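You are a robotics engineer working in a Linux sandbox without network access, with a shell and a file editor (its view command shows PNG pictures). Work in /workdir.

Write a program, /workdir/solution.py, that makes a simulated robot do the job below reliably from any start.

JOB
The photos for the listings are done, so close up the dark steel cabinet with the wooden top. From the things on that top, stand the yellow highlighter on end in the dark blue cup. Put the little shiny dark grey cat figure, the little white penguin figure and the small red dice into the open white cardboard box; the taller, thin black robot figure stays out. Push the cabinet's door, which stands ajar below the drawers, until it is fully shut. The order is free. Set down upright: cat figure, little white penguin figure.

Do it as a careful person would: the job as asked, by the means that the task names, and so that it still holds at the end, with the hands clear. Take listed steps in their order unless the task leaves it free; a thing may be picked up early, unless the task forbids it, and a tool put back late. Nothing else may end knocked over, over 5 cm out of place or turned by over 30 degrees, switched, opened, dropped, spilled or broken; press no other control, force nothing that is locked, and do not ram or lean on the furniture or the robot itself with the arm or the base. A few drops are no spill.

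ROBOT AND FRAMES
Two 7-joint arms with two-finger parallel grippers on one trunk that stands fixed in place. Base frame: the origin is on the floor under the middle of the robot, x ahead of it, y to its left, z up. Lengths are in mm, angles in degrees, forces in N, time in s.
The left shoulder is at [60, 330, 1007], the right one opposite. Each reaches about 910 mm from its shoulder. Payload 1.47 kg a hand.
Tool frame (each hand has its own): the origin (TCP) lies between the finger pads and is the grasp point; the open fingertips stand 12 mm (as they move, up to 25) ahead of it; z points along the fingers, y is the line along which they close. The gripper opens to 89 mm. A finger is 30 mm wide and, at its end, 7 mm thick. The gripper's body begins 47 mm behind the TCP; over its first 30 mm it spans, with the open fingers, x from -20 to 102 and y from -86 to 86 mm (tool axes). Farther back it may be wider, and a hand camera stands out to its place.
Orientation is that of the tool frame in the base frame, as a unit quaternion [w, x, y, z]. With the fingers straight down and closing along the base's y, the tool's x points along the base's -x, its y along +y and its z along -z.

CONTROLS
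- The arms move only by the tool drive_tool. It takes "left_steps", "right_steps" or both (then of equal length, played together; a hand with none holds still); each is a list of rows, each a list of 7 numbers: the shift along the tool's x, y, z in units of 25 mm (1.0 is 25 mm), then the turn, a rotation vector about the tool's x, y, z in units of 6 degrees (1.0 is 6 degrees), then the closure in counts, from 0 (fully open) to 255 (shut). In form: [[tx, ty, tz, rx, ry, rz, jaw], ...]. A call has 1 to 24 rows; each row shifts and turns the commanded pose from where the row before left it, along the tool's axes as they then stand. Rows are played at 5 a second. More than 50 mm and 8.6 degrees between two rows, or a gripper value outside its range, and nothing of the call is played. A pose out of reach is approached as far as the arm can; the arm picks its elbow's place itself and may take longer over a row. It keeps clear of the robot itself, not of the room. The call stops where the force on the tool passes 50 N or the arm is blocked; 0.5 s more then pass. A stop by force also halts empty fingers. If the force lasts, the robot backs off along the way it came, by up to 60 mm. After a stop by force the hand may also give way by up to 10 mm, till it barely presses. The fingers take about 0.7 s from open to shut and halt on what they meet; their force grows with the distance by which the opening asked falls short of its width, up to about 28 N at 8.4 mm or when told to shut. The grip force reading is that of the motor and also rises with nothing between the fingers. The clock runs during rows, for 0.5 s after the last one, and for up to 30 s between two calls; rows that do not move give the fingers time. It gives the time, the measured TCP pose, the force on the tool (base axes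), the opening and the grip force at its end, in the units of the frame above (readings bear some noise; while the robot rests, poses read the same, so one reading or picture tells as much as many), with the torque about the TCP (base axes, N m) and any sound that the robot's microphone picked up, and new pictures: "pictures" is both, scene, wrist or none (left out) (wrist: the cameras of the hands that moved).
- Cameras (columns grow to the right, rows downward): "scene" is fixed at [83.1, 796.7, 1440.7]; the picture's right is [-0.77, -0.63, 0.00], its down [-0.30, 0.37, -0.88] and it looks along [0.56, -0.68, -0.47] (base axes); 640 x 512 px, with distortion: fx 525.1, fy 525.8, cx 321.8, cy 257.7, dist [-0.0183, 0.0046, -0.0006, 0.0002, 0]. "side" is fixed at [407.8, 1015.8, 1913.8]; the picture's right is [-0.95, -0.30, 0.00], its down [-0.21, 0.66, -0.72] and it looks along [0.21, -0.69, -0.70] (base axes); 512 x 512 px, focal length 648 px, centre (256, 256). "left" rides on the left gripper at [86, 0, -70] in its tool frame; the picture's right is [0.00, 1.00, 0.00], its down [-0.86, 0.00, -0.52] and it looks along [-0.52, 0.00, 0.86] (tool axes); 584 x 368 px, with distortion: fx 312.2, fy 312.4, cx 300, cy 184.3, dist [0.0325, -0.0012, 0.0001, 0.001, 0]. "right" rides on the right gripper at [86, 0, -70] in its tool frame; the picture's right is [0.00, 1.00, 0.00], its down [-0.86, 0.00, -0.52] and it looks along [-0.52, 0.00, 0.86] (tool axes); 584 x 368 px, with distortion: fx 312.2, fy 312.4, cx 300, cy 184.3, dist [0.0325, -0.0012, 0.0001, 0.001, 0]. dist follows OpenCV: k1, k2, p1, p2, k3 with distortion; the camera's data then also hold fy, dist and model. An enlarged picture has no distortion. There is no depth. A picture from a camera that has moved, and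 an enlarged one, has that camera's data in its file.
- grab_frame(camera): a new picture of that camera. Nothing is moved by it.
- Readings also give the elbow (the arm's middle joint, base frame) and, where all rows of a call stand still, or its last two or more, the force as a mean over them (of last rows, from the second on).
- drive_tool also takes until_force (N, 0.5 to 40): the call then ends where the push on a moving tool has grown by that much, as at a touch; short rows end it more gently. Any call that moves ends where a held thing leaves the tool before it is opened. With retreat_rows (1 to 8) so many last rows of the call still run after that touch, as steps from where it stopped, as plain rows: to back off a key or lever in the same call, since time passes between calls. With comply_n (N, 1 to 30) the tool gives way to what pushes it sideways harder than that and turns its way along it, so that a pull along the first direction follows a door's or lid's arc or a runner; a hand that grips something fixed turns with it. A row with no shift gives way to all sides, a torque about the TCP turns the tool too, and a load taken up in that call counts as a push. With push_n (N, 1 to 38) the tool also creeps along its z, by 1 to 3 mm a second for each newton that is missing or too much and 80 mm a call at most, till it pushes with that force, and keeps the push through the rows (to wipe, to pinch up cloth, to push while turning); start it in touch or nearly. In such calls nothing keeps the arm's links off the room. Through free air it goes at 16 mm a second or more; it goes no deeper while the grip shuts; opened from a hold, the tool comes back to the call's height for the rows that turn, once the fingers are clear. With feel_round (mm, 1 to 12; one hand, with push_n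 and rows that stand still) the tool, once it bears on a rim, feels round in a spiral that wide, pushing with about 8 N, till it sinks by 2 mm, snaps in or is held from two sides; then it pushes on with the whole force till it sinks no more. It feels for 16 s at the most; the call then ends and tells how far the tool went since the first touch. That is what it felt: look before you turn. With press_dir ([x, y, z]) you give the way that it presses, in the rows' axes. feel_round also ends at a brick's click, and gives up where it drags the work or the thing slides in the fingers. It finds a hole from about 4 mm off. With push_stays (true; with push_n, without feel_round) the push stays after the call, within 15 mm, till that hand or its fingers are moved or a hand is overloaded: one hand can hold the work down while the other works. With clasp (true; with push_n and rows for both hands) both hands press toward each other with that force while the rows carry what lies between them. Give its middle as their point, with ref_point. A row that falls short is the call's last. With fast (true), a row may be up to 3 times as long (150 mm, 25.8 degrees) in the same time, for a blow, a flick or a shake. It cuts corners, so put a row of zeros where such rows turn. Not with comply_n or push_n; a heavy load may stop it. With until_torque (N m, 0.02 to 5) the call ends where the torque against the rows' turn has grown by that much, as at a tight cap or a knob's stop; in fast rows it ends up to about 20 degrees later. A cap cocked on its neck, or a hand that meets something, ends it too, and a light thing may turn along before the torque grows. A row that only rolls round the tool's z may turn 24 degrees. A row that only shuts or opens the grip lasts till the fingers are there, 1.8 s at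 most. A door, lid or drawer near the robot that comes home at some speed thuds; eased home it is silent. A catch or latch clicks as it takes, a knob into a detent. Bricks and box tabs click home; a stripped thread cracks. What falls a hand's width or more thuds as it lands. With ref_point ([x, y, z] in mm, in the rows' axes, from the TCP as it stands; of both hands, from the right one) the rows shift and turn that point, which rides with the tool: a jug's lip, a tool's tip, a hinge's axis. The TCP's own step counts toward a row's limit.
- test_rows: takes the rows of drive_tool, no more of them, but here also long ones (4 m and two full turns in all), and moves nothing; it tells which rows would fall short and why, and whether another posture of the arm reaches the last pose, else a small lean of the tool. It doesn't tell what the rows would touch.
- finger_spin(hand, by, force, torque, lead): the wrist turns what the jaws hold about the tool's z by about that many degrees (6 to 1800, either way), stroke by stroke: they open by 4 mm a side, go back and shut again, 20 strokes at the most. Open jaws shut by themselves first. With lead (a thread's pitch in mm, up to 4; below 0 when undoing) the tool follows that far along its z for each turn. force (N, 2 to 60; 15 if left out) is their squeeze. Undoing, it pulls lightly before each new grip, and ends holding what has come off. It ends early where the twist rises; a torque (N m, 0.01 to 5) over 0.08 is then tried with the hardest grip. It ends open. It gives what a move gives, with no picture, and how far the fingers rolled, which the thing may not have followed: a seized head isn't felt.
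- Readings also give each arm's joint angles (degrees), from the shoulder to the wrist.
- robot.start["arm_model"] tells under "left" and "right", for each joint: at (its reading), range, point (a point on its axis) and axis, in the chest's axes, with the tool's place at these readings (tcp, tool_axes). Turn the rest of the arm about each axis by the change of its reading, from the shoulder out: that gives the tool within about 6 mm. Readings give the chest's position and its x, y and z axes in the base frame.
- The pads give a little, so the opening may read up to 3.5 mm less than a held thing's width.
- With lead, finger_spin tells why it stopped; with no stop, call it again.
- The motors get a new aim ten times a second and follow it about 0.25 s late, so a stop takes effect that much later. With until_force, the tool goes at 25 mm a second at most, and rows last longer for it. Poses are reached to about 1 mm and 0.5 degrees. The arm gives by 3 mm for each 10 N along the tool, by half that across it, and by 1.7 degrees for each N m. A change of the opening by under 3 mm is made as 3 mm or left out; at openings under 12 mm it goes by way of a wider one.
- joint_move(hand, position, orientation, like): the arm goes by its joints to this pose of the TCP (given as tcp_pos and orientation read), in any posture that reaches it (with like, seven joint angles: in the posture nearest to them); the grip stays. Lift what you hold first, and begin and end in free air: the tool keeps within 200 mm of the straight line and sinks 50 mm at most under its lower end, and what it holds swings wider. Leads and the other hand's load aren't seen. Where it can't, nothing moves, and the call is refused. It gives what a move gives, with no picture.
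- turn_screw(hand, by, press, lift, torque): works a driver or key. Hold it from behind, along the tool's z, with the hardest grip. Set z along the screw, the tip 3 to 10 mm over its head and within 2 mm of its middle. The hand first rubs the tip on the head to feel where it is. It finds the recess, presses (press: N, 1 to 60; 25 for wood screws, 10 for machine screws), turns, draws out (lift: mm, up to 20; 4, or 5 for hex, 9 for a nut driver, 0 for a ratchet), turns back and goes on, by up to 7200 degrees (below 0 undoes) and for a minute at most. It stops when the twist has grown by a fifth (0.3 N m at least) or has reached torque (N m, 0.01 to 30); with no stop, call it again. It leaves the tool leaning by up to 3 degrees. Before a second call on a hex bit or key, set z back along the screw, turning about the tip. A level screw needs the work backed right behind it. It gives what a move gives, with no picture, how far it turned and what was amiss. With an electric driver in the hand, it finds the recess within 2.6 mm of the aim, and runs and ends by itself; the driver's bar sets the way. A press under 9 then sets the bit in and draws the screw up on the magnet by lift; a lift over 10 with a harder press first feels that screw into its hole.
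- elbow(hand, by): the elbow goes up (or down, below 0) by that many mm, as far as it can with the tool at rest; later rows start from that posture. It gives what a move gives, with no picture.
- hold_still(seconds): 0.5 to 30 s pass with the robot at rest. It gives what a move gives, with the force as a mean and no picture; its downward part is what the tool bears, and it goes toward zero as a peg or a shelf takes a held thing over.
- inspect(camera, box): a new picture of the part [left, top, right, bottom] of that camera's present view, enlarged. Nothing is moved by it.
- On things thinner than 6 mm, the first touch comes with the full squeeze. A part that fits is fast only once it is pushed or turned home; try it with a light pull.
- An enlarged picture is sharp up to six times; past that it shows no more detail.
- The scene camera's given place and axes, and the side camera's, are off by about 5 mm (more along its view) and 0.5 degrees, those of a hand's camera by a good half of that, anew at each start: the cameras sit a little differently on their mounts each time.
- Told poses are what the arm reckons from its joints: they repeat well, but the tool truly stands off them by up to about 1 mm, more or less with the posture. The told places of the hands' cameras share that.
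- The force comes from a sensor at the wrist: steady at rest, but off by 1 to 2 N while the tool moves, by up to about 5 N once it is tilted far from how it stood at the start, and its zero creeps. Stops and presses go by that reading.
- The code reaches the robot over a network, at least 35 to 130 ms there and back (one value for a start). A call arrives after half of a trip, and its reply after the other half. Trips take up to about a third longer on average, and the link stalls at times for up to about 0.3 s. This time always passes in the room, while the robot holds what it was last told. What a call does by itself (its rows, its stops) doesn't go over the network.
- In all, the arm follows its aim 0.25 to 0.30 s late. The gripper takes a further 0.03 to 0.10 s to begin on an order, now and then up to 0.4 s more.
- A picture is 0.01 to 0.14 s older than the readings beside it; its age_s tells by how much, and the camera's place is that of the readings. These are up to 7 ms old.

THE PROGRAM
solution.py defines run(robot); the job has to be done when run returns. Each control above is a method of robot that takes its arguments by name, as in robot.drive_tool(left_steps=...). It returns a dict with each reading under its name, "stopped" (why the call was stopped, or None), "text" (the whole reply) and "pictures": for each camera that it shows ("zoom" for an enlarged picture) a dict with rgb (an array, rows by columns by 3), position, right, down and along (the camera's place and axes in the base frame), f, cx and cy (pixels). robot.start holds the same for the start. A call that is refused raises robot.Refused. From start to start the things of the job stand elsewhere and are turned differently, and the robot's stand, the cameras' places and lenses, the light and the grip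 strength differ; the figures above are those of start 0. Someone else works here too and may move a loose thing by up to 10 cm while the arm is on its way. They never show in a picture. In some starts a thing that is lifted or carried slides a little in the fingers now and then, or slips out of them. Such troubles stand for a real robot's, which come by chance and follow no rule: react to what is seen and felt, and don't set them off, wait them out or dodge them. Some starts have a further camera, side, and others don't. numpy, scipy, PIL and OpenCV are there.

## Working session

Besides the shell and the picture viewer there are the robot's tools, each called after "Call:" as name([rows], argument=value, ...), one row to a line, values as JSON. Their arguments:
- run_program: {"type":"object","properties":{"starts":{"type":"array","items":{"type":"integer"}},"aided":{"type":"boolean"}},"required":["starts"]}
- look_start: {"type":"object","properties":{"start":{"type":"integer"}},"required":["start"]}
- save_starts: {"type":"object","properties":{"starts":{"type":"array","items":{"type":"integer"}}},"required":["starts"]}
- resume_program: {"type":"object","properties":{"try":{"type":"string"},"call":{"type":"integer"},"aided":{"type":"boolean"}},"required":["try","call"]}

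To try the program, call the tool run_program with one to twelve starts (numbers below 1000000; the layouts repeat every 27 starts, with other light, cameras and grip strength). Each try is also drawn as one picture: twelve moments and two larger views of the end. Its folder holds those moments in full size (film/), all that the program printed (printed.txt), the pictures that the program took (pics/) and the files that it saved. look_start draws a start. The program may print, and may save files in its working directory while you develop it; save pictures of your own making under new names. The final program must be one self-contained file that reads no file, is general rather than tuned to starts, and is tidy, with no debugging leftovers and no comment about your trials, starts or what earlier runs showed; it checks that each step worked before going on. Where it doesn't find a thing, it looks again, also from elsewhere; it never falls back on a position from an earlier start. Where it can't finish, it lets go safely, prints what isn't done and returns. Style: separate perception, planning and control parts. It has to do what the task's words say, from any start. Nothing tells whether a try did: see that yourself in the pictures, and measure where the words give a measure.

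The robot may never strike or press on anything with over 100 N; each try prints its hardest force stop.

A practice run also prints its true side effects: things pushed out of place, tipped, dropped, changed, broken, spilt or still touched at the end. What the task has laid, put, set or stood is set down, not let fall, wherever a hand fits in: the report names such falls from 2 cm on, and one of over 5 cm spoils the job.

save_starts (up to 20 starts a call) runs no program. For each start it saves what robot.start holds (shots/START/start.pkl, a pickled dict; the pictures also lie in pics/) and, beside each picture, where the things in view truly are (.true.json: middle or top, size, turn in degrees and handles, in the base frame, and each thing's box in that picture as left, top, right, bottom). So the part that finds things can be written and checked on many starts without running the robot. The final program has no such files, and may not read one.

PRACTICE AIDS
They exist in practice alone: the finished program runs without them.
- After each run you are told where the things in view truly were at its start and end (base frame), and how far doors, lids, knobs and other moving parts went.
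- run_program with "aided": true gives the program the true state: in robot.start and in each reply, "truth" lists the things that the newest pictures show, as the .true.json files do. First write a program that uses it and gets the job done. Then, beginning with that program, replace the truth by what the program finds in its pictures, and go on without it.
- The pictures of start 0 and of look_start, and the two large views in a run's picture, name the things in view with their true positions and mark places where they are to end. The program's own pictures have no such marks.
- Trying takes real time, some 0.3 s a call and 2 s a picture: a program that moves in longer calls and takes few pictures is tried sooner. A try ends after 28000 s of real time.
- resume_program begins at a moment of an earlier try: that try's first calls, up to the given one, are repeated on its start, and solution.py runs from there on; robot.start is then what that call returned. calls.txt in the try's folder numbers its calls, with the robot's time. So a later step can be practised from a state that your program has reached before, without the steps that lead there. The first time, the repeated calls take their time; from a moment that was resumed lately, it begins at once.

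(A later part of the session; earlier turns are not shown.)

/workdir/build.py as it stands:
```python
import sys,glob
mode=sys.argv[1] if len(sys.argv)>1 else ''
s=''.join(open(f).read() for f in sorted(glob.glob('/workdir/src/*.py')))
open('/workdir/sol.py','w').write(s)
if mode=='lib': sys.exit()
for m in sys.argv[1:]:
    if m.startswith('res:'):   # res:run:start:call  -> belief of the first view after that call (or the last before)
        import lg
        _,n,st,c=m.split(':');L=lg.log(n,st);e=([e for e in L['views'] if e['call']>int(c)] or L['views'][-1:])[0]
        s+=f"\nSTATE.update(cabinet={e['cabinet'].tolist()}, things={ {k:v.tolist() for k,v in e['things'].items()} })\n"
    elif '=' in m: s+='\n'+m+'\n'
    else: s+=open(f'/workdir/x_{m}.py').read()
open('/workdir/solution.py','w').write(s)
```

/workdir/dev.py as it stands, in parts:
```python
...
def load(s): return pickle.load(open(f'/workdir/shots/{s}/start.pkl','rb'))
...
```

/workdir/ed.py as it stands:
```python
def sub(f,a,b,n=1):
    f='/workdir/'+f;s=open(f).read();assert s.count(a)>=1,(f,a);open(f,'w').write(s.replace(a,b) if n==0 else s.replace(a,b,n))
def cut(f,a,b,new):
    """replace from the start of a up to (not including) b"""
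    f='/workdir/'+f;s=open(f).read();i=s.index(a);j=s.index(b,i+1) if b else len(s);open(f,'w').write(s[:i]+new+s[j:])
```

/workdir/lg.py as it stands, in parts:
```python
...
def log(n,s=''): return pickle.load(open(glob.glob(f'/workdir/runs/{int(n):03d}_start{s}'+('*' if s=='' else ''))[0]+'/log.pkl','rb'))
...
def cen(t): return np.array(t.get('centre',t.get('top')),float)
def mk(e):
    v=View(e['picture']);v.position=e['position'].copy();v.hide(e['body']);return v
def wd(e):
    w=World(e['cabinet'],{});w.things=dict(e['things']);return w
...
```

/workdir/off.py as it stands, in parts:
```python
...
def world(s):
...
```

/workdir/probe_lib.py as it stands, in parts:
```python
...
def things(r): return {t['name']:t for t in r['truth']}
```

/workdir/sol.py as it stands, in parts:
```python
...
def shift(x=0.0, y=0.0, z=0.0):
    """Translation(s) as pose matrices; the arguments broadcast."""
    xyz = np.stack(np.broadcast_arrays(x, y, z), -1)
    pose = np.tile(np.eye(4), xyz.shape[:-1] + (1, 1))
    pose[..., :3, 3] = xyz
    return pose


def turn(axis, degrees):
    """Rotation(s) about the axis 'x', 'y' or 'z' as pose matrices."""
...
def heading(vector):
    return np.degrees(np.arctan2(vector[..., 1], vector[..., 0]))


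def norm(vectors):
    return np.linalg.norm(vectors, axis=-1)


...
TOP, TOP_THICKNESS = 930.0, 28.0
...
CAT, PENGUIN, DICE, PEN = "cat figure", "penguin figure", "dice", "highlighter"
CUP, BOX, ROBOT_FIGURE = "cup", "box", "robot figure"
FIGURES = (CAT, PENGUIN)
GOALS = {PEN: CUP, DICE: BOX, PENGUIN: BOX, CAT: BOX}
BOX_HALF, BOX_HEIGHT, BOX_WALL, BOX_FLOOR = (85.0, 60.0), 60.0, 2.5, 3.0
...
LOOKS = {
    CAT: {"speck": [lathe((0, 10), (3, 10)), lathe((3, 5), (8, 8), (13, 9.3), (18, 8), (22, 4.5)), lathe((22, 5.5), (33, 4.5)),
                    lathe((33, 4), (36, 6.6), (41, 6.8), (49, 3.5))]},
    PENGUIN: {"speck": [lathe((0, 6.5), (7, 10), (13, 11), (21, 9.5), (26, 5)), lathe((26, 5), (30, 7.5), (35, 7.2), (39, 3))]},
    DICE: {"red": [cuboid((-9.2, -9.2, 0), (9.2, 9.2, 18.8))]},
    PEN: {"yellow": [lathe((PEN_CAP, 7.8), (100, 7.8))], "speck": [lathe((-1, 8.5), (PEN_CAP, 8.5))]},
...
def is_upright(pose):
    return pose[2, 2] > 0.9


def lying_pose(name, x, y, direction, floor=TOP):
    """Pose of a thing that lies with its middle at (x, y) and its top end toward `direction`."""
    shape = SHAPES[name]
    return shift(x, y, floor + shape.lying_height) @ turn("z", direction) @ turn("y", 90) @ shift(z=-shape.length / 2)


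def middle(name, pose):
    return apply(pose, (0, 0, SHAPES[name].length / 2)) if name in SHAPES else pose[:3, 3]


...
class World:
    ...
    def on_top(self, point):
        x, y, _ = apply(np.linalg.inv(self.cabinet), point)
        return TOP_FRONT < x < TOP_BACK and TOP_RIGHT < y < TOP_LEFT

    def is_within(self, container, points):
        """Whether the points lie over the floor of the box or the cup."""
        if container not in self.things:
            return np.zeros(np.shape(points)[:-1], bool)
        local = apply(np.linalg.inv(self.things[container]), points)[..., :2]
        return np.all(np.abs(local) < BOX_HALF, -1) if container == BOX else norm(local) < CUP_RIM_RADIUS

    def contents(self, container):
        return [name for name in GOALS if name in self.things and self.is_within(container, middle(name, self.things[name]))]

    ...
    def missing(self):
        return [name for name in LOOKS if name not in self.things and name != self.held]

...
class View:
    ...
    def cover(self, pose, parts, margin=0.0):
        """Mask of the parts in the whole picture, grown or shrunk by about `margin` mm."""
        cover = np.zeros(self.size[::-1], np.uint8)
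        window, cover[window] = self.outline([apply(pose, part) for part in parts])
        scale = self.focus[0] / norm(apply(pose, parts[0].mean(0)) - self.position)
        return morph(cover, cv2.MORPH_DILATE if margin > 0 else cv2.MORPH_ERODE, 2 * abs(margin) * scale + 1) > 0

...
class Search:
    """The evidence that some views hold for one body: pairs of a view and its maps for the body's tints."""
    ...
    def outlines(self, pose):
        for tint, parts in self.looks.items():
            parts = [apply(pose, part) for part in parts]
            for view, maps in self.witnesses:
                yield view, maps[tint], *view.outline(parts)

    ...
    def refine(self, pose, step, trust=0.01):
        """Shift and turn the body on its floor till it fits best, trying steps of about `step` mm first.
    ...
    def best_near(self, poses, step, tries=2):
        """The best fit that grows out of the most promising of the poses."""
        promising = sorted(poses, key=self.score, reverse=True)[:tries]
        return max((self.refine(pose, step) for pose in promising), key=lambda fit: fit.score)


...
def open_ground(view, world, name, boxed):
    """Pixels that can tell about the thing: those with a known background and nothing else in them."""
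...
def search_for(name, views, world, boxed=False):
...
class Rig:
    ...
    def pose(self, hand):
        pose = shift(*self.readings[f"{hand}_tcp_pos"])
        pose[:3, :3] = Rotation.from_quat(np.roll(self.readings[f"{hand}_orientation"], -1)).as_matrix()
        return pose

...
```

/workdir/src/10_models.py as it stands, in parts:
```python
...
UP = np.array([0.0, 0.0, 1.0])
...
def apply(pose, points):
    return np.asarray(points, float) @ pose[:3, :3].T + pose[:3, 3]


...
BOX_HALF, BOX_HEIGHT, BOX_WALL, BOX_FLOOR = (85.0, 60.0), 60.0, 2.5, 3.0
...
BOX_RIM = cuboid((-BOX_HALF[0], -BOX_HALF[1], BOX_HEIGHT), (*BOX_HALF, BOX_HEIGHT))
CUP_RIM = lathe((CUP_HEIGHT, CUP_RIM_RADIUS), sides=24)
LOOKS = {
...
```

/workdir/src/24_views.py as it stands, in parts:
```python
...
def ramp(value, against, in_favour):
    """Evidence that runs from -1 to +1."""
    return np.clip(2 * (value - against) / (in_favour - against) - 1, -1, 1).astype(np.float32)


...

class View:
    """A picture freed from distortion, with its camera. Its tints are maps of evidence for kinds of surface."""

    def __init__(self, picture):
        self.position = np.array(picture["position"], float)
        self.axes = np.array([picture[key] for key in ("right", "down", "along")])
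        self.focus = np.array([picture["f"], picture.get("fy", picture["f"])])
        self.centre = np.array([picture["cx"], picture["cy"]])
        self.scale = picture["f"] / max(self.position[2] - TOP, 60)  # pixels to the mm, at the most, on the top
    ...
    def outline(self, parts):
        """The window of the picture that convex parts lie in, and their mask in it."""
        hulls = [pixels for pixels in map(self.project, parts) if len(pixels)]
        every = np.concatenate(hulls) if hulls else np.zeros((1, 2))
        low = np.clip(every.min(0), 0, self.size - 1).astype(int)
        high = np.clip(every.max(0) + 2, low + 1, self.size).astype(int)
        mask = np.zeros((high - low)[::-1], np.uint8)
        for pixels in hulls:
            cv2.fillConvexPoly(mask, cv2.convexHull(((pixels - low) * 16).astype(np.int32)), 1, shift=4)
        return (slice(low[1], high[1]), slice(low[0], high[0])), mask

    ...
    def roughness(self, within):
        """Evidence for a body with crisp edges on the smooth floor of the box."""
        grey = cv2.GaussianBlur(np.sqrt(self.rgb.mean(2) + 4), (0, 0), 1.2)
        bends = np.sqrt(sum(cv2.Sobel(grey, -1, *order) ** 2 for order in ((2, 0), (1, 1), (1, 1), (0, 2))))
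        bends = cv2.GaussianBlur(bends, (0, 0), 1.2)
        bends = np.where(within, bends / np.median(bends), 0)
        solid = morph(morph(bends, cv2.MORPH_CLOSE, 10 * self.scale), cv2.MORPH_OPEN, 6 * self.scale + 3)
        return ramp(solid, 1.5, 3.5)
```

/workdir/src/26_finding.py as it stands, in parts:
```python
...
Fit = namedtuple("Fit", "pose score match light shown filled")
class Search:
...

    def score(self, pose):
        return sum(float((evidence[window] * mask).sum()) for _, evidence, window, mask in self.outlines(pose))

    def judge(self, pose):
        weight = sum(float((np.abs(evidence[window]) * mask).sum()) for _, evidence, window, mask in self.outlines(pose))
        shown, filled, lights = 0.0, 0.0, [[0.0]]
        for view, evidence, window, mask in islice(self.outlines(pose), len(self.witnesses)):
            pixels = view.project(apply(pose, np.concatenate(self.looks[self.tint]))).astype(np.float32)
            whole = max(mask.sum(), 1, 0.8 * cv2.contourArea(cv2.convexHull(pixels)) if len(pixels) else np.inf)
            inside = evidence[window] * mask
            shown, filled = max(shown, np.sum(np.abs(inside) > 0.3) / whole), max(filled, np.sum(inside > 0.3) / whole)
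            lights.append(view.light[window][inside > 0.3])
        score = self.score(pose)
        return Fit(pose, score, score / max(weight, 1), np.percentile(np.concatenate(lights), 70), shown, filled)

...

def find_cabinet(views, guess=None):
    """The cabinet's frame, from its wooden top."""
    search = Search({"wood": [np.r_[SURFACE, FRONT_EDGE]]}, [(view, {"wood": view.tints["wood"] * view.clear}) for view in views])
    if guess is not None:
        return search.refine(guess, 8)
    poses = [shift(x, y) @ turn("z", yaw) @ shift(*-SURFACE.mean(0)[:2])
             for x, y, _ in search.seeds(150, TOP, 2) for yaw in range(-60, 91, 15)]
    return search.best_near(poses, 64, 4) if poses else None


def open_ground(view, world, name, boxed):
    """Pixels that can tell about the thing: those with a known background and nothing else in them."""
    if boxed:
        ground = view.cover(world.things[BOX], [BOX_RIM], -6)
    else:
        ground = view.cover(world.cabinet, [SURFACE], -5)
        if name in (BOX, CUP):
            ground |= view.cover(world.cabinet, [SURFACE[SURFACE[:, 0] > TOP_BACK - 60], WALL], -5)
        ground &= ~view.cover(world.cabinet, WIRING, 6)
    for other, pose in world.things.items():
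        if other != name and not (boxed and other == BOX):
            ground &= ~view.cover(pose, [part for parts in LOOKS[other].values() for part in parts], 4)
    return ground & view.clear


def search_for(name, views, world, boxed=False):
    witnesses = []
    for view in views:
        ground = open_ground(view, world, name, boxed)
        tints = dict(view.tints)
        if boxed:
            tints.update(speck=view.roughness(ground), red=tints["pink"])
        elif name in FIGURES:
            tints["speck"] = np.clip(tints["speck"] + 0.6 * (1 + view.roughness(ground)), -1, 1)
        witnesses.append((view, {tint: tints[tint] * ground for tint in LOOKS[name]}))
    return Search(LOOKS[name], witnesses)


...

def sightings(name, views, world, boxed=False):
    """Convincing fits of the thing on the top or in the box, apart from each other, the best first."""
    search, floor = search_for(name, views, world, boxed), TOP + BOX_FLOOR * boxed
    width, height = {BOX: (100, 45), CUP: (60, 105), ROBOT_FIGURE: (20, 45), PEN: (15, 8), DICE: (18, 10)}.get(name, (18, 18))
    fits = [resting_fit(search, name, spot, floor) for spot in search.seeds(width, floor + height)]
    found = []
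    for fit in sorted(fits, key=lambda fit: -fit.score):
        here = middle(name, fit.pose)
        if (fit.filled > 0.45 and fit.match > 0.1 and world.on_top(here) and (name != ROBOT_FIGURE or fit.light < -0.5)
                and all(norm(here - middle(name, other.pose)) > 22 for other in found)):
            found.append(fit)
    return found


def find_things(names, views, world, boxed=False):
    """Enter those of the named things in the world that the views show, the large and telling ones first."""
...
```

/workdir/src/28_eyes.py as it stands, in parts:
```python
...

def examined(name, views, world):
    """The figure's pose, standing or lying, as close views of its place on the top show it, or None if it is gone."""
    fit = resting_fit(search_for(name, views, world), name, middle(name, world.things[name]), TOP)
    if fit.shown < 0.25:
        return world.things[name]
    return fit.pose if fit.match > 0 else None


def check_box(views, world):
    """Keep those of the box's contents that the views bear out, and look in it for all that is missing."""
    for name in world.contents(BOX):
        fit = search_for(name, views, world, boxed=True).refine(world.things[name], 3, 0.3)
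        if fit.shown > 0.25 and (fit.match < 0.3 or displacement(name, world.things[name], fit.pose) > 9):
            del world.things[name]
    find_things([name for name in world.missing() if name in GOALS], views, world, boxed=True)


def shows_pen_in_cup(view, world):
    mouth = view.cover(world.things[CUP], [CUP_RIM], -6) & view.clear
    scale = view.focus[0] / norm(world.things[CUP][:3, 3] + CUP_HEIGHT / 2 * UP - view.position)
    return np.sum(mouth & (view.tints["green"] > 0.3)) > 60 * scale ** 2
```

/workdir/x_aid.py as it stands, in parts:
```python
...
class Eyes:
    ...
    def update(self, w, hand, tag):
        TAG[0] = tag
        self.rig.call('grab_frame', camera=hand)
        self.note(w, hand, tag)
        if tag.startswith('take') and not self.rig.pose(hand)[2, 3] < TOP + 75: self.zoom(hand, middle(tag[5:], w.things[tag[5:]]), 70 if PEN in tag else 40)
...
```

View /workdir/v/a.png

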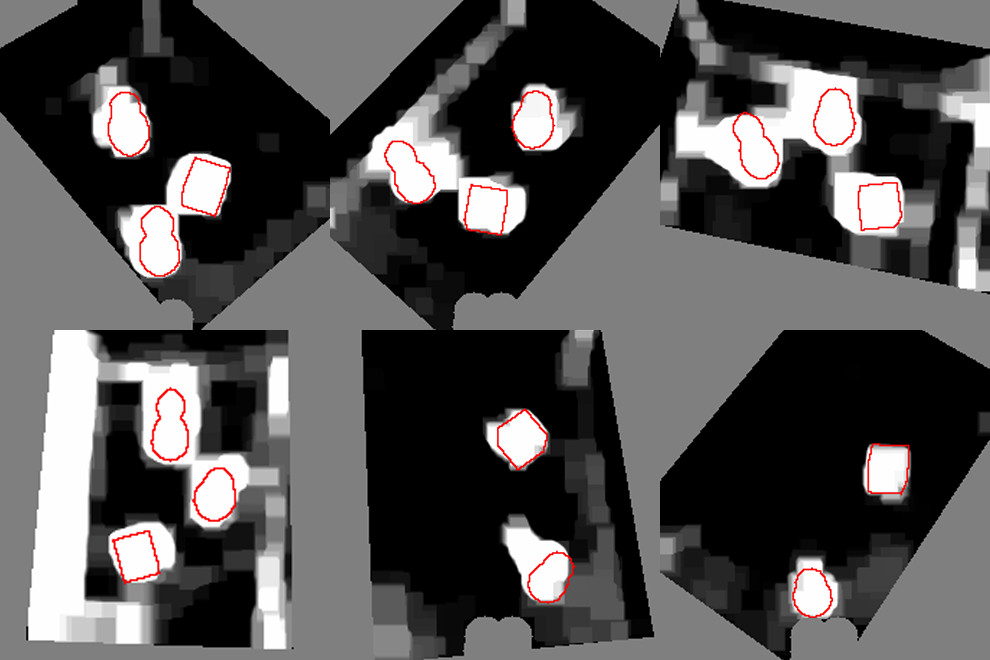

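```bash
cd /workdir && cat > t28.py <<'E'
from lg import *
import sys
G0,CC,SM=map(float,sys.argv[1:4])
def tensor(v,within):
    g=cv2.GaussianBlur(np.sqrt(v.rgb+4),(0,0),1.0);g=g-cv2.GaussianBlur(g,(0,0),4)
    gx,gy=cv2.Sobel(g,-1,1,0)/8,cv2.Sobel(g,-1,0,1)/8
    J=np.stack([(gx*gx).mean(2),(gx*gy).mean(2),(gy*gy).mean(2)],-1);e=J[...,0]+J[...,2]
    J=J/(e+G0**2+3*np.median(e[within]))[...,None]
    return (cv2.GaussianBlur(J,(0,0),SM)-np.float32([CC,0,CC]))*within[...,None]
class ES(Search):
    def __init__(s,name,views,w,boxed=True):
        b=search_for(name,views,w,boxed);Search.__init__(s,b.looks,b.witnesses)
        s.J=[np.pad(tensor(v,open_ground(v,w,name,boxed)),((3,3),(3,3),(0,0))) for v in views]
    def score(s,pose):
        t=0
        for J,(v,ev,win,mask) in zip(s.J,s.outlines(pose)):
            m=cv2.GaussianBlur(np.pad(mask,3).astype(np.float32),(0,0),0.9);x,y=cv2.Sobel(m,-1,1,0)/8,cv2.Sobel(m,-1,0,1)/8
            j=J[win[0].start:win[0].stop+6,win[1].start:win[1].stop+6]
            t+=float(((x*x*j[...,0]+2*x*y*j[...,1]+y*y*j[...,2])/(np.hypot(x,y)+1e-6)).sum())
        return 10*t
if __name__=='__main__':
  C=pickle.load(open('v/box.pkl','rb'));ims=[]
  for s,a,b,inb in C:
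    if len(inb)<2: continue
    T=b['truth'];w=wd(a);views=[mk(a),mk(b)]
    for k in inb: w.things[k]=shift(*cen(T[k])[:2],TOP+3)@turn('z',T[k]['yaw'])
    out=f"{s} #{a['call']}"
    for k in inb[1:]:
        S=ES(k,views,w);x,y,_=cen(T[k]);u=S.refine(w.things[k],3)
        l=S.best_near([lying_pose(k,x+dx,y+dy,yaw,TOP+3) for yaw in range(0,360,20) for dx in range(-20,21,5) for dy in range(-20,21,5)],4,5)
        out+=f" | {k[:3]} U{u.score:.0f} {u.pose[:2,3]-(x,y)} L{l.score:.0f}"
    print(out)
E
python3 t28.py 0.08 0.3 0.8; echo; python3 t28.py 0.15 0.2 0.8
```

```text
3 #587 | pen U553 [-0.1  0.3] L277
3 #633 | cat U605 [0.3 2.4] L370 | pen U499 [0.9 1. ] L242
3 #792 | cat U647 [0.4 2.4] L414 | pen U531 [1. 1.] L223
11 #526 | pen U447 [-0.3  1. ] L198
11 #551 | pen U407 [-0.4  1.8] L177
11 #731 | cat U695 [1.9 2.2] L420 | pen U461 [-0.3  0.8] L228
19 #214 | cat U344 [ 2.8 -0.6] L214

3 #587 | pen U572 [0.4 1.1] L340
3 #633 | cat U666 [0.3 2.5] L477 | pen U516 [0.9 1.1] L308
3 #792 | cat U703 [0.4 2.4] L528 | pen U562 [1.1 1. ] L291
11 #526 | pen U434 [0.2 0.8] L231
11 #551 | pen U379 [0.1 1.3] L203
11 #731 | cat U716 [2.1 1.9] L489 | pen U445 [-0.3  0.8] L237
19 #214 | cat U379 [ 3.3 -0.8] L273
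```

```bash
cd /workdir && cat > e1.py <<'E'
from ed import *
sub('src/24_views.py','''class View:''','''def slopes(image):
    return cv2.Sobel(image, -1, 1, 0, scale=1 / 8), cv2.Sobel(image, -1, 0, 1, scale=1 / 8)


class View:''')
sub('src/24_views.py','''        low = np.clip(every.min(0), 0, self.size - 1).astype(int)
        high = np.clip(every.max(0) + 2, low + 1, self.size).astype(int)''','''        low = np.clip(every.min(0) - 3, 0, self.size - 1).astype(int)
        high = np.clip(every.max(0) + 5, low + 1, self.size).astype(int)''')
sub('src/24_views.py','''        return ramp(solid, 1.5, 3.5)
''','''        return ramp(solid, 1.5, 3.5)

    def edges(self):
        """Evidence for a crisp edge, as a quadratic form (xx, xy, yy) in the direction across it."""
        fine = cv2.GaussianBlur(np.sqrt(self.rgb + 4), (0, 0), 1.0)
        x, y = slopes(fine - cv2.GaussianBlur(fine, (0, 0), 4))
        form = np.dstack([(x * x).mean(2), (x * y).mean(2), (y * y).mean(2)])
        strength = form[..., :1] + form[..., 2:]
        return 4 * cv2.GaussianBlur(form / (strength + 0.08 ** 2 + 3 * np.median(strength)), (0, 0), 0.8) - np.float32([1.2, 0, 1.2])
''')
sub('src/26_finding.py','''    def score(self, pose):
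        return sum(float((evidence[window] * mask).sum()) for _, evidence, window, mask in self.outlines(pose))

    def judge(self, pose):
        weight = sum(float((np.abs(evidence[window]) * mask).sum()) for _, evidence, window, mask in self.outlines(pose))
        shown''','''    def score(self, pose):
        return sum(float((evidence[window] * mask).sum()) for _, evidence, window, mask in self.outlines(pose))

    def match(self, pose):
        weight = sum(float((np.abs(evidence[window]) * mask).sum()) for _, evidence, window, mask in self.outlines(pose))
        return self.score(pose) / max(weight, 1)

    def judge(self, pose):
        shown''')
sub('src/26_finding.py','''        score = self.score(pose)
        return Fit(pose, score, score / max(weight, 1), np''','''        return Fit(pose, self.score(pose), self.match(pose), np''')
sub('src/26_finding.py','''def find_cabinet(''','''class Tracing(Search):
    """A search that goes mostly by crisp edges along the outline, so that shadows do not mislead it. For close views."""

    def support(self, pose):
        """Summed over the views: the evidence within the outline and along it, and the outline's visible length."""
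        total = np.zeros(3)
        for (_, maps), (_, evidence, window, mask) in zip(self.witnesses, self.outlines(pose)):
            x, y = slopes(cv2.GaussianBlur(mask.astype(np.float32), (0, 0), 0.9))
            form, seen, length = maps["edges"][window], maps["ground"][window], np.hypot(x, y) + 1e-6
            along = (x * x * form[..., 0] + 2 * x * y * form[..., 1] + y * y * form[..., 2]) / length
            total += (evidence[window] * mask).sum(), along[seen].sum(), length[seen].sum()
        return total

    def score(self, pose):
        return self.support(pose) @ (0.3, 6, 0)

    def match(self, pose):
        _, along, length = self.support(pose)
        return along / max(length, 1)


def find_cabinet(''')
cut('src/26_finding.py','def search_for','def sightings','''def search_for(name, views, world, boxed=False, traced=False):
    """The search for a thing on the top or in the box. In there, figures hardly differ in tint and are always traced."""
    witnesses, traced = [], name in FIGURES and (traced or boxed)
    for view in views:
        ground = open_ground(view, world, name, boxed)
        tints = dict(view.tints)
        if boxed:
            tints.update(speck=view.roughness(ground), red=tints["pink"])
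        elif name in FIGURES:
            tints["speck"] = np.clip(tints["speck"] + 0.6 * (1 + view.roughness(ground)), -1, 1)
        maps = {tint: tints[tint] * ground for tint in LOOKS[name]}
        witnesses.append((view, {**maps, "edges": view.edges(), "ground": ground} if traced else maps))
    return (Tracing if traced else Search)(LOOKS[name], witnesses)


def resting_fit(search, name, spot, floor):
    """The best fit near the spot. A figure counts as lying only where that fits clearly better."""
    step, spread, turn_step, fits = 25 if name in (BOX, CUP) else 6, np.zeros(1), 30, []
    if isinstance(search, Tracing):
        step, spread, turn_step = 3, np.arange(-15, 16, 5), 20
    spots = list(product(spot[0] + spread, spot[1] + spread))
    if name != PEN:
        turns = {BOX: range(0, 180, 20), DICE: (0, 30, 60), ROBOT_FIGURE: (0, 60, 120)}.get(name, (0,))
        fits.append(search.best_near([shift(*xy, floor) @ turn("z", yaw) for xy in spots for yaw in turns], step))
    if name == PEN or name in FIGURES:
        slid = shift(z=-12 * (name == PEN))
        fits.append(search.best_near([lying_pose(name, *xy, yaw, floor) @ slid for xy in spots for yaw in range(0, 360, turn_step)],
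                                     step, 5))
    return max(fits, key=lambda fit: fit.score * (1.15 if is_upright(fit.pose) else 1))


''')
cut('src/28_eyes.py','def examined','def shows_pen','''def examined(name, views, world):
    """The figure's pose, standing or lying, as close views of its place show it, or None if it is gone."""
    boxed, believed = name in world.contents(BOX), world.things[name]
    search = search_for(name, views, world, boxed, traced=True)
    if search.judge(believed).shown < 0.25:
        return believed
    fit = resting_fit(search, name, middle(name, believed), TOP + BOX_FLOOR * boxed)
    return fit.pose if fit.match > 0.2 else None


def check_box(views, world):
    """Bring the box's contents up to date, and look in it for the things that are missing."""
    for name in world.contents(BOX):
        world.things[name] = (examined if name in FIGURES else tracked)(name, views, world)
        if world.things[name] is None:
            del world.things[name]
    find_things([name for name in world.missing() if name in GOALS], views, world, boxed=True)


''')
E
python3 e1.py; python3 build.py lib; cat > t27.py <<'E'
from lg import *
import time
C=pickle.load(open('v/box.pkl','rb'));ims=[]
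for s,a,b,inb in C:
    T=b['truth'];w=wd(a);views=[mk(a),mk(b)];t0=time.time()
    w.things={k:v for k,v in w.things.items() if k in (BOX,CUP)}
    for k in inb: w.things[k]=shift(*cen(T[k])[:2],TOP+3)@turn('z',T[k]['yaw'])
    out=f"{s} #{a['call']}"
    for k in FIGURES:
        if k in inb:
            S=search_for(k,views,w,True);x,y,_=cen(T[k]);u=resting_fit(S,k,cen(T[k]),TOP+3)
            l=S.best_near([lying_pose(k,x+dx,y+dy,yaw,TOP+3) for yaw in range(0,360,20) for dx in range(-15,16,5) for dy in range(-15,16,5)],3,5)
            out+=f" | {k[:3]} {'U' if is_upright(u.pose) else 'L'}{u.score:.0f} m{u.match:.2f} {u.pose[:2,3]-(x,y)} L{l.score:.0f} m{l.match:.2f}"
        f=sightings(k,views,w,True);out+=f" [{k[:3]} "+' '.join(f"{'U' if is_upright(u.pose) else 'L'}{u.score:.0f} m{u.match:.2f}" for u in f)+']'
    print(out,f'{time.time()-t0:.0f}s')
# on the wood
for n,s in ((9,19),(9,3),(9,11)):
  L=log(n,s)
  for e in L['views']:
    if e['tag']!='pick': continue
    for k in FIGURES:
        t=e['truth'].get(k)
        if t and norm(cen(t)-e['tool'][:3,3])<130 and norm(cen(t)-e['tool'][:3,3])>60 and k in e['things'] and k not in wd(e).contents(BOX) and e['call']<720:
            v=mk(e);w=wd(e);S=search_for(k,[v],w,traced=True);u=resting_fit(S,k,cen(t),TOP)
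            print(s,e['call'],k[:3],t['tilt'],'U' if is_upright(u.pose) else f'L{heading(u.pose[:3,2]):.0f}',f"{u.score:.0f} m{u.match:.2f} sh{u.shown:.2f}",(middle(k,u.pose)-cen(t))[:2])
E
python3 t27.py
```

```text
3 #82 [cat ] [pen ] 3s
3 #392 [cat L271 m0.17 L173 m0.13] [pen ] 3s
3 #541 [cat ] [pen ] 4s
3 #587 [cat ] | pen U1870 m0.94 [0.  0.3] L1133 m0.39 [pen U1852 m0.93] 3s
3 #633 | cat U2095 m0.97 [0.2 2.3] L1361 m0.46 [cat U2076 m0.96 L1202 m0.39] | pen U1744 m0.85 [1.  0.9] L1058 m0.35 [pen U1746 m0.85] 4s
3 #792 | cat U2175 m1.03 [-0.   2.7] L1474 m0.52 [cat U2162 m1.02] | pen U1780 m0.89 [1.  1.6] L981 m0.30 [pen U1774 m0.89] 4s
11 #303 [cat L1113 m1.22 L885 m0.63 L701 m0.83] [pen L792 m0.70 L735 m1.10 L643 m0.31 L459 m1.00] 5s
11 #346 [cat L1064 m1.16 L748 m0.32 L744 m0.88 L699 m0.86 L551 m0.37 L491 m0.40] [pen L665 m0.54 L585 m0.31 L533 m0.38 L398 m0.69] 5s
11 #484 [cat L1146 m0.32] [pen L757 m0.56 L540 m0.12] 4s
11 #526 [cat L979 m0.74 L971 m0.70 L822 m0.69 U806 m0.82 L771 m0.45] | pen U1589 m0.96 [-0.5  1. ] L1138 m0.37 [pen U1585 m0.96 L860 m0.72 L726 m0.41 L706 m0.63] 5s
11 #551 [cat L975 m1.10 L881 m0.50 L799 m0.55 L704 m0.77 L634 m0.82] | pen U1494 m0.87 [-0.3  1.2] L1067 m0.32 [pen U1500 m0.88 L743 m0.56 L648 m0.52 L472 m0.38] 6s
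11 #731 | cat U2267 m1.27 [1.5 2.4] L1747 m0.60 [cat U2253 m1.26 L911 m0.96 L822 m0.21 L752 m0.57 L662 m0.61] | pen U1690 m1.04 [-0.2  1.1] L1280 m0.45 [pen U1699 m1.05 L839 m0.73 L656 m0.53 L602 m0.50 L572 m0.44] 6s
19 #98 [cat ] [pen ] 2s
19 #214 | cat U1231 m0.63 [4.2 1.5] L797 m0.25 [cat U1218 m0.63] [pen ] 4s
19 29 pen 0 U 1785 m1.40 sh0.98 [-1.   0.3]
19 31 pen 0 U 2052 m1.44 sh0.98 [-0.9  1.1]
19 106 pen 0 L12 167 m0.94 sh0.02 [-16.4 -16.8]
19 109 pen 0 U 604 m0.51 sh0.87 [ 2.7 -2.4]
19 111 cat 0 L-126 1265 m1.31 sh0.44 [ -7.  -12.4]
19 113 cat 0 U 651 m1.21 sh0.15 [2.7 0.3]
19 131 pen 94 L111 1822 m1.31 sh0.98 [-1.3  0.8]
19 134 pen 94 L112 1767 m1.16 sh0.97 [-1.5  2.1]
19 155 pen 93 L167 499 m1.21 sh0.14 [-2.4 -5.6]
19 158 pen 93 L121 2083 m1.46 sh0.98 [ 0.6 -0.5]
19 160 pen 93 L122 2131 m1.21 sh0.98 [ 0.6 -0.3]
19 176 pen 93 U 395 m0.95 sh0.49 [13.9 -8.8]
19 179 pen 93 L124 2072 m1.45 sh0.99 [ 0.8 -0.4]
19 181 pen 93 L120 2177 m1.25 sh0.98 [ 0.5 -1.1]
19 190 cat 0 L-176 198 m1.24 sh0.03 [ 3.8 16.3]
19 193 cat 0 U 748 m0.90 sh0.90 [ 2.3 -1.8]
19 230 pen 93 U 247 m1.45 sh0.05 [-19.   -5.2]
19 233 pen 93 L122 2107 m1.47 sh0.98 [ 0.7 -0.7]
19 235 pen 93 L125 2086 m1.16 sh0.98 [ 0.8 -0. ]
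19 251 pen 93 L126 158 m0.73 sh0.05 [8.5 0.1]
19 254 pen 93 L121 2183 m1.54 sh0.99 [ 0.  -0.6]
19 256 pen 93 L122 2297 m1.33 sh0.98 [ 0.5 -0.3]
19 271 pen 93 L6 261 m1.26 sh0.02 [ -8.8 -10.6]
19 274 pen 93 L122 1970 m1.35 sh0.98 [ 0.5 -0.3]
19 276 pen 93 L124 2124 m1.18 sh0.98 [0.9 0.4]
3 28 pen 0 U 1680 m1.35 sh0.77 [2.7 1.8]
3 30 pen 0 U 1266 m1.56 sh0.36 [0.9 2.2]
3 554 cat 0 U 1442 m0.91 sh0.95 [-0.7 -1.3]
3 554 pen 0 U 1656 m1.43 sh0.98 [-1.  -0.5]
3 557 cat 0 U 1197 m0.97 sh0.64 [ 1.1 -1.7]
3 559 cat 0 U 699 m0.78 sh0.34 [-0.1 -1.5]
3 561 cat 0 U 703 m0.88 sh0.26 [-0.1 -0.6]
3 601 cat 0 U 1328 m1.14 sh0.83 [-1.  -1.8]
3 604 cat 0 U 1615 m1.05 sh0.82 [-0.8 -1.3]
11 461 pen 0 U 0 m0.00 sh0.00 [-15. -15.]
11 463 pen 0 U 0 m0.00 sh0.00 [-15. -15.]
11 465 pen 0 U 0 m0.00 sh0.00 [-15. -15.]
11 501 pen 0 L-3 447 m1.58 sh0.05 [-11.7 -11.4]
11 504 pen 0 U 889 m0.80 sh0.87 [-0.1 -1.5]
11 705 cat 0 L-10 255 m0.76 sh0.11 [16.7 -4.8]
11 708 cat 0 U 1060 m1.33 sh0.95 [2.5 0.8]
```

```bash
cd /workdir && cat > e1.py <<'E'
from ed import *
sub('src/10_models.py','''CUP_RIM = lathe''','''BOX_CORNERS = np.array([(1, 1, 0), (1, -1, 0), (-1, -1, 0), (-1, 1, 0)]) * (*np.subtract(BOX_HALF, BOX_WALL), 0) + BOX_FLOOR * UP
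BOX_CREASES = [np.array([corner, end]) for corner, neighbour in zip(BOX_CORNERS, np.roll(BOX_CORNERS, 1, 0))
               for end in (neighbour, corner + BOX_HEIGHT * UP)]
CUP_RIM = lathe''')
sub('src/26_finding.py','''[BOX_RIM], -6)
''','''[BOX_RIM], -6) & ~view.cover(world.things[BOX], BOX_CREASES, 3)
''')
sub('src/26_finding.py','return along / max(length, 1)','return along / max(length, 1) - 0.35')
sub('src/28_eyes.py','fit.match > 0.2 else None','fit.match > -0.1 else None')
cut('src/26_finding.py','''        here = middle(name, fit.pose)''','''            found.append''','''        here = middle(name, fit.pose)
        has_room = world.is_within(BOX, apply(fit.pose, search.points)).mean() > 0.95 if boxed else world.on_top(here)
        if (has_room and fit.filled > 0.45 and fit.match > 0.1 and (name != ROBOT_FIGURE or fit.light < -0.5)
                and all(norm(here - middle(name, other.pose)) > 22 for other in found)):
''')
E
python3 e1.py; python3 build.py lib; python3 t27.py | head -14
```

```text
3 #82 [cat ] [pen ] 0s
3 #392 [cat ] [pen ] 0s
3 #541 [cat ] [pen ] 0s
3 #587 [cat ] | pen U1870 m0.59 [0.  0.3] L1139 m0.04 [pen U1852 m0.58] 1s
3 #633 | cat U2100 m0.78 [0.1 2.2] L1248 m0.08 [cat U2088 m0.76] | pen U1744 m0.50 [1.  0.9] L1060 m0.01 [pen U1746 m0.50] 3s
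3 #792 | cat U2152 m0.80 [-0.1  2.5] L1347 m0.16 [cat U2153 m0.80] | pen U1765 m0.53 [1.1 1.4] L977 m-0.05 [pen U1774 m0.54] 3s
11 #303 [cat ] [pen ] 4s
11 #346 [cat ] [pen ] 3s
11 #484 [cat ] [pen ] 4s
11 #526 [cat ] | pen U1593 m0.62 [-0.5  1. ] L1138 m0.02 [pen U1607 m0.64] 5s
11 #551 [cat ] | pen U1500 m0.53 [-0.7  1.7] L1067 m-0.03 [pen U1499 m0.53] 5s
11 #731 | cat U2267 m0.92 [1.5 2.4] L1771 m0.39 [cat U2253 m0.91] | pen U1705 m0.71 [-0.2  1. ] L1280 m0.10 [pen U1683 m0.69] 6s
19 #98 [cat ] [pen ] 1s
19 #214 | cat U1231 m0.28 [4.2 1.5] L772 m-0.10 [cat U1218 m0.28] [pen ] 2s
```

```bash
cd /workdir && python3 build.py dev && python3 -c "import ast;ast.parse(open('solution.py').read())"
```

```text
(no output)
```

Call:
run_program(starts=[2,11,19], aided=true)

```text
start 2: the program ran to its end; ended at 366 s after 253 calls; force stops 0; side effects: none; picture: runs/015_start2/film.png
truly, at the start (base frame, mm): highlighter middle [345.0, 637.0, 937.0], turned 169.0 degrees; pen cup top [159.0, 675.0, 934.0], turned -171.0 degrees; little cat figure middle [546.0, 473.0, 955.0], turned 74.0 degrees; open white box top [399.0, 817.0, 933.0], turned 99.0 degrees; little penguin figure middle [440.0, 646.0, 950.0], turned -79.0 degrees; dice middle [278.0, 590.0, 939.0], turned -70.0 degrees; second cabinet door middle [357.0, 186.0, 382.0], turned to 25.0 degrees (shut 0.0, open 110.0); light tent button middle [447.0, 186.0, 1130.0], slid to -0.0 (shut 0.0, open 2.0); brush cup middle [159.0, 675.0, 985.0], turned -171.0 degrees; little robot figure middle [211.0, 920.0, 968.0], turned -135.0 degrees; turntable button middle [619.0, 103.0, 988.0], slid to -0.0 (shut 0.0, open 2.0); open box middle [399.0, 817.0, 960.0], turned 99.0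 degrees; turntable plate middle [686.0, 170.0, 1020.0], turned to -0.0 degrees (shut 0.0, open 360.0); light tent plug middle [578.0, 791.0, 1060.0], turned -45.0 degrees; third cabinet shallow drawer middle [119.0, 817.0, 813.0], slid to 0.0 (shut 0.0, open 320.0); photo turntable middle [686.0, 170.0, 975.0], turned -45.0 degrees
truly, at the end (base frame, mm): highlighter middle [150.0, 661.0, 982.0], turned 95.0 degrees; pen cup top [159.0, 675.0, 934.0], turned -171.0 degrees; little cat figure middle [383.0, 805.0, 958.0], turned -46.0 degrees; open white box top [399.0, 817.0, 933.0], turned 99.0 degrees; little penguin figure middle [409.0, 775.0, 953.0], turned -35.0 degrees; dice middle [394.0, 847.0, 942.0], turned -35.0 degrees; second cabinet door middle [470.0, 263.0, 382.0], turned to -0.0 degrees (shut 0.0, open 110.0); brush cup middle [159.0, 675.0, 985.0], turned -171.0 degrees; third cabinet shallow drawer middle [119.0, 817.0, 813.0], slid to 0.0 (shut 0.0, open 320.0); little robot figure middle [211.0, 920.0, 968.0], turned -135.0 degrees; open box middle [399.0, 817.0, 960.0], turned 99.0 degrees
truly, parts that move: second cabinet door turns from 0 (shut) to 110 (open) degrees: 25 at the start, -0 to 25 on the way, -0 at the end; light tent button slides from 0 (shut) to 2 (open) mm: -0 at the start, -0 to -0 on the way, -0 at the end; turntable button slides from 0 (shut) to 2 (open) mm: -0 at the start, -0 to -0 on the way, -0 at the end; turntable plate turns from 0 (shut) to 360 (open) degrees: -0 at the start, -0 to -0 on the way, -0 at the end; third cabinet shallow drawer slides from 0 (shut) to 320 (open) mm: 0 at the start, 0 to 0 on the way, 0 at the end; second cabinet shallow drawer slides from 0 (shut) to 320 (open) mm: 0 at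 the start, 0 to 0 on the way, 0 at the end; second cabinet tool drawer slides from 0 (shut) to 320 (open) mm: 0 at the start, 0 to 0 on the way, 0 at the end; third cabinet tool drawer slides from 0 (shut) to 320 (open) mm: 0 at the start, 0 to 0 on the way, 0 at the end
Looking again, since the dice is not where it was
All done.

start 11: the program ran to its end; ended at 398 s after 272 calls; force stops 0; side effects: none; picture: runs/015_start11/film.png
truly, at the start (base frame, mm): highlighter middle [627.0, -97.0, 937.0], turned 11.0 degrees; pen cup top [621.0, 100.0, 934.0], turned 74.0 degrees; little cat figure middle [629.0, -292.0, 955.0], turned 180.0 degrees; open white box top [815.0, 116.0, 933.0], turned 22.0 degrees; little penguin figure middle [723.0, -178.0, 950.0], turned -141.0 degrees; dice middle [827.0, -118.0, 939.0], turned -5.0 degrees; second cabinet door middle [434.0, -321.0, 382.0], turned to 25.0 degrees (shut 0.0, open 110.0); brush cup middle [621.0, 100.0, 985.0], turned 74.0 degrees; open box middle [815.0, 116.0, 960.0], turned 22.0 degrees
truly, at the end (base frame, mm): highlighter middle [634.0, 103.0, 982.0], turned -145.0 degrees; little cat figure middle [836.0, 138.0, 958.0], turned -97.0 degrees; open white box top [815.0, 116.0, 933.0], turned 22.0 degrees; little penguin figure middle [826.0, 100.0, 953.0], turned -152.0 degrees; dice middle [784.0, 96.0, 942.0], turned 22.0 degrees; second cabinet door middle [569.0, -347.0, 382.0], turned to -0.0 degrees (shut 0.0, open 110.0)
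truly, parts that move: second cabinet door turns from 0 (shut) to 110 (open) degrees: 25 at the start, -0 to 25 on the way, -0 at the end; turntable button slides from 0 (shut) to 2 (open) mm: -0 at the start, -0 to -0 on the way, -0 at the end; turntable plate turns from 0 (shut) to 360 (open) degrees: -0 at the start, -0 to -0 on the way, -0 at the end; third cabinet shallow drawer slides from 0 (shut) to 320 (open) mm: 0 at the start, 0 to 0 on the way, 0 at the end; second cabinet shallow drawer slides from 0 (shut) to 320 (open) mm: 0 at the start, 0 to 0 on the way, 0 at the end; second cabinet tool drawer slides from 0 (shut) to 320 (open) mm: 0 at the start, 0 to 0 on the way, 0 at the end; second cabinet lowest drawer slides from 0 (shut) to 320 (open) mm: 0 at the start, 0 to 0 on the way, 0 at the end; third cabinet tool drawer slides from 0 (shut) to 320 (open) mm: 0 at the start, 0 to 0 on the way, 0 at the end
All done.

start 19: the program ran to its end; ended at 511 s after 366 calls; force stops 0; side effects: none; picture: runs/015_start19/film.png
truly, at the start (base frame, mm): highlighter middle [656.0, -45.0, 937.0], turned -57.0 degrees; pen cup top [746.0, 78.0, 934.0], turned 143.0 degrees; little cat figure middle [637.0, -190.0, 955.0], turned 102.0 degrees; open white box top [928.0, 239.0, 933.0], turned 159.0 degrees; little penguin figure middle [718.0, -100.0, 950.0], turned 67.0 degrees; dice middle [647.0, 260.0, 939.0], turned -170.0 degrees; second cabinet door middle [434.0, -221.0, 382.0], turned to 25.0 degrees (shut 0.0, open 110.0); turntable button middle [560.0, -465.0, 988.0], slid to -0.0 (shut 0.0, open 2.0)
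truly, at the end (base frame, mm): highlighter middle [750.0, 90.0, 981.0], turned -72.0 degrees; pen cup top [746.0, 78.0, 934.0], turned 143.0 degrees; little cat figure middle [922.0, 232.0, 958.0], turned 151.0 degrees; open white box top [928.0, 239.0, 933.0], turned 159.0 degrees; little penguin figure middle [885.0, 235.0, 953.0], turned 134.0 degrees; dice middle [915.0, 270.0, 942.0], turned -172.0 degrees; second cabinet door middle [569.0, -247.0, 382.0], turned to -0.0 degrees (shut 0.0, open 110.0)
truly, parts that move: second cabinet door turns from 0 (shut) to 110 (open) degrees: 25 at the start, -0 to 25 on the way, -0 at the end; turntable button slides from 0 (shut) to 2 (open) mm: -0 at the start, -0 to -0 on the way, -0 at the end; turntable plate turns from 0 (shut) to 360 (open) degrees: -0 at the start, -0 to -0 on the way, -0 at the end; third cabinet shallow drawer slides from 0 (shut) to 320 (open) mm: 0 at the start, 0 to 0 on the way, 0 at the end; second cabinet shallow drawer slides from 0 (shut) to 320 (open) mm: 0 at the start, 0 to 0 on the way, 0 at the end; second cabinet tool drawer slides from 0 (shut) to 320 (open) mm: 0 at the start, 0 to 0 on the way, 0 at the end; second cabinet lowest drawer slides from 0 (shut) to 320 (open) mm: 0 at the start, 0 to 0 on the way, 0 at the end; third cabinet tool drawer slides from 0 (shut) to 320 (open) mm: 0 at the start, 0 to 0 on the way, 0 at the end
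Looking again, since the penguin figure is not in the hand
Looking again, since the penguin figure is not in the hand
All done.
```

```bash
cd /workdir; cat runs/015_start2/notes.txt; echo; cat runs/015_start11/notes.txt; echo; cat runs/015_start19/notes.txt
```

```text
0 #0 find_furniture [223.6 488.3] 45.4 door 23.5
19 #0 survey  cat[-2,0] pen[-1,1] dic[-4,4] hig/L[-2,5] rob[210,921] cup[-2,1] box[-1,-1]
42 #15 pick high l cost 3.2 w16.0 h88 rest False
67    touch False dz-1.2 w16.0
72 #32 set_down  hig[0,13] tilt 93
77 #50 look_into_cup  cup[1,-1] hig[10,13]
82 #55 pick X the dice is not where it was
92 #59 survey  cat[-1,0] pen[-3,2] dic[-4,4] hig[10,13] rob[210,921] cup[1,-1] box[-1,-1]
115 #69 pick dice l cost 0.0 w18.6 h27 rest False
130    touch True dz3.6 w18.6
134 #85 set_down  dic[1,-1] tilt 0
148 #97 look_into_box  box[0,0] dic[-1,1] missing []
166 #109 examine  pen[0,-1]
185 #124 pick peng l cost 0.0 w16.7 h31 rest False
199    touch False dz0.8 w16.7
203 #140 set_down  pen[-4,2] tilt 0
222 #152 look_into_box  box[0,0] dic[0,1] pen[0,-1] missing []
235 #168 examine  cat[3,-1]
252 #179 pick cat  l cost 0.1 w13.7 h53 rest False
270    touch False dz1.7 w13.7
274 #194 set_down  cat[-2,-2] tilt 0
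287 #209 look_into_box  box[0,0] dic[-1,1] pen[0,-1] cat[-4,0] missing []
298 #221 look_at_door 25.0
356 #229 push_door True
361 #244 look_at_door None

0 #0 find_furniture [560.4 -32.8] -0.0 door 25.0
21 #0 survey  cat[4,1] pen[2,-1] dic[2,-1] hig/L[6,-2] rob[849,298] cup[1,0] box[1,-1]
44 #18 pick high l cost 2.1 w16.1 h90 rest False
58 #34 set_down X the cup is not where it was
66 #45 find_container  cup[-1,1]
88    touch False dz1.5 w16.1
92 #54 set_down  hig[-11,-11] tilt 96
100 #70 look_into_cup  cup[0,1] hig[-13,-2]
135 #77 pick dice r cost 3.1 w19.1 h32 rest False
150    touch False dz0.6 w18.7
154 #101 set_down  dic[1,-2] tilt 0
160 #112 look_into_box  box[2,-2] dic[1,-2] missing []
186 #119 examine  pen[0,0]
204 #137 pick peng l cost 0.8 w16.1 h52 rest False
219    touch False dz1.3 w16.1
223 #152 set_down  pen[2,0] tilt 0
233 #164 look_into_box  box[1,0] dic[1,3] pen[1,1] missing []
246 #174 examine  cat[3,1]
266 #185 pick cat  l cost 1.0 w15.2 h54 rest False
283    touch False dz0.9 w15.2
287 #202 set_down  cat[1,3] tilt 0
304 #215 look_into_box  box[1,0] dic[1,3] pen[1,1] cat[-3,2] missing []
310 #230 look_at_door 25.0
372 #234 push_door True
389 #255 look_at_door None

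0 #0 find_furniture [558.7  62.7] 0.0 door 24.0
21 #0 survey  cat[5,0] pen[2,-2] dic[2,-2] hig/L[0,-2] rob[850,397] cup[1,-1] box[-1,-2]
43 #18 pick high l cost 3.0 w16.0 h90 rest False
63    touch False dz-0.3 w16.0
68 #34 set_down  hig[8,-14] tilt 92
78 #48 look_into_cup  cup[1,-2] hig[-3,-14]
96 #56 pick dice l cost 3.1 w19.2 h32 rest False
110    touch False dz0.4 w19.2
114 #71 set_down  dic[0,-4] tilt 0
123 #83 look_into_box  box[1,1] dic[-3,-1] missing []
133 #92 examine  pen[0,-1]
151 STOP 118 stopped in row 5 (left hand): the held thing left the tool; the comman
151 #102 pick X the penguin figure is not in the hand
160 #118 survey  cat[5,-3] pen/L[1,-1] dic[-3,-1] hig[-3,-14] rob[851,398] cup[1,-2] box[1,1]
172 #126 examine  pen/L[-1,0]
188 #135 pick X the penguin figure is not in the hand
199 #149 survey  cat[5,-1] pen/L[0,-1] dic[-3,-1] hig[-3,-14] rob[851,398] cup[1,-2] box[1,1]
211 #158 examine  pen/L[-1,0]
247 #167 pick peng r cost 13.3 w22.0 h38 rest True
258    touch False dz1.0 w22.0
262 #194 set_down  pen/L[1,1] tilt 94
289 #201 examine  pen/L[-1,0]
304 #221 pick peng l cost 5.7 w16.0 h46 rest True
318    touch True dz2.4 w16.0
322 #234 set_down  pen[0,-2] tilt 0
340 #242 examine  pen[-1,0]
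357 #258 pick peng l cost 1.7 w14.8 h53 rest False
371    touch False dz1.6 w14.8
375 #273 set_down  pen[1,-1] tilt 0
381 #285 look_into_box  box[1,0] dic[-2,-1] pen[1,0] missing []
394 #292 examine  cat[2,-1]
411 #302 pick cat  l cost 1.4 w13.6 h58 rest False
426    touch False dz3.9 w13.2
430 #317 set_down  cat[3,-2] tilt 0
438 #329 look_into_box  box[1,1] dic[-3,-1] pen[1,1] cat[2,0] missing []
444 #336 look_at_door 25.5
496 #340 push_door True
503 #355 look_at_door None
```

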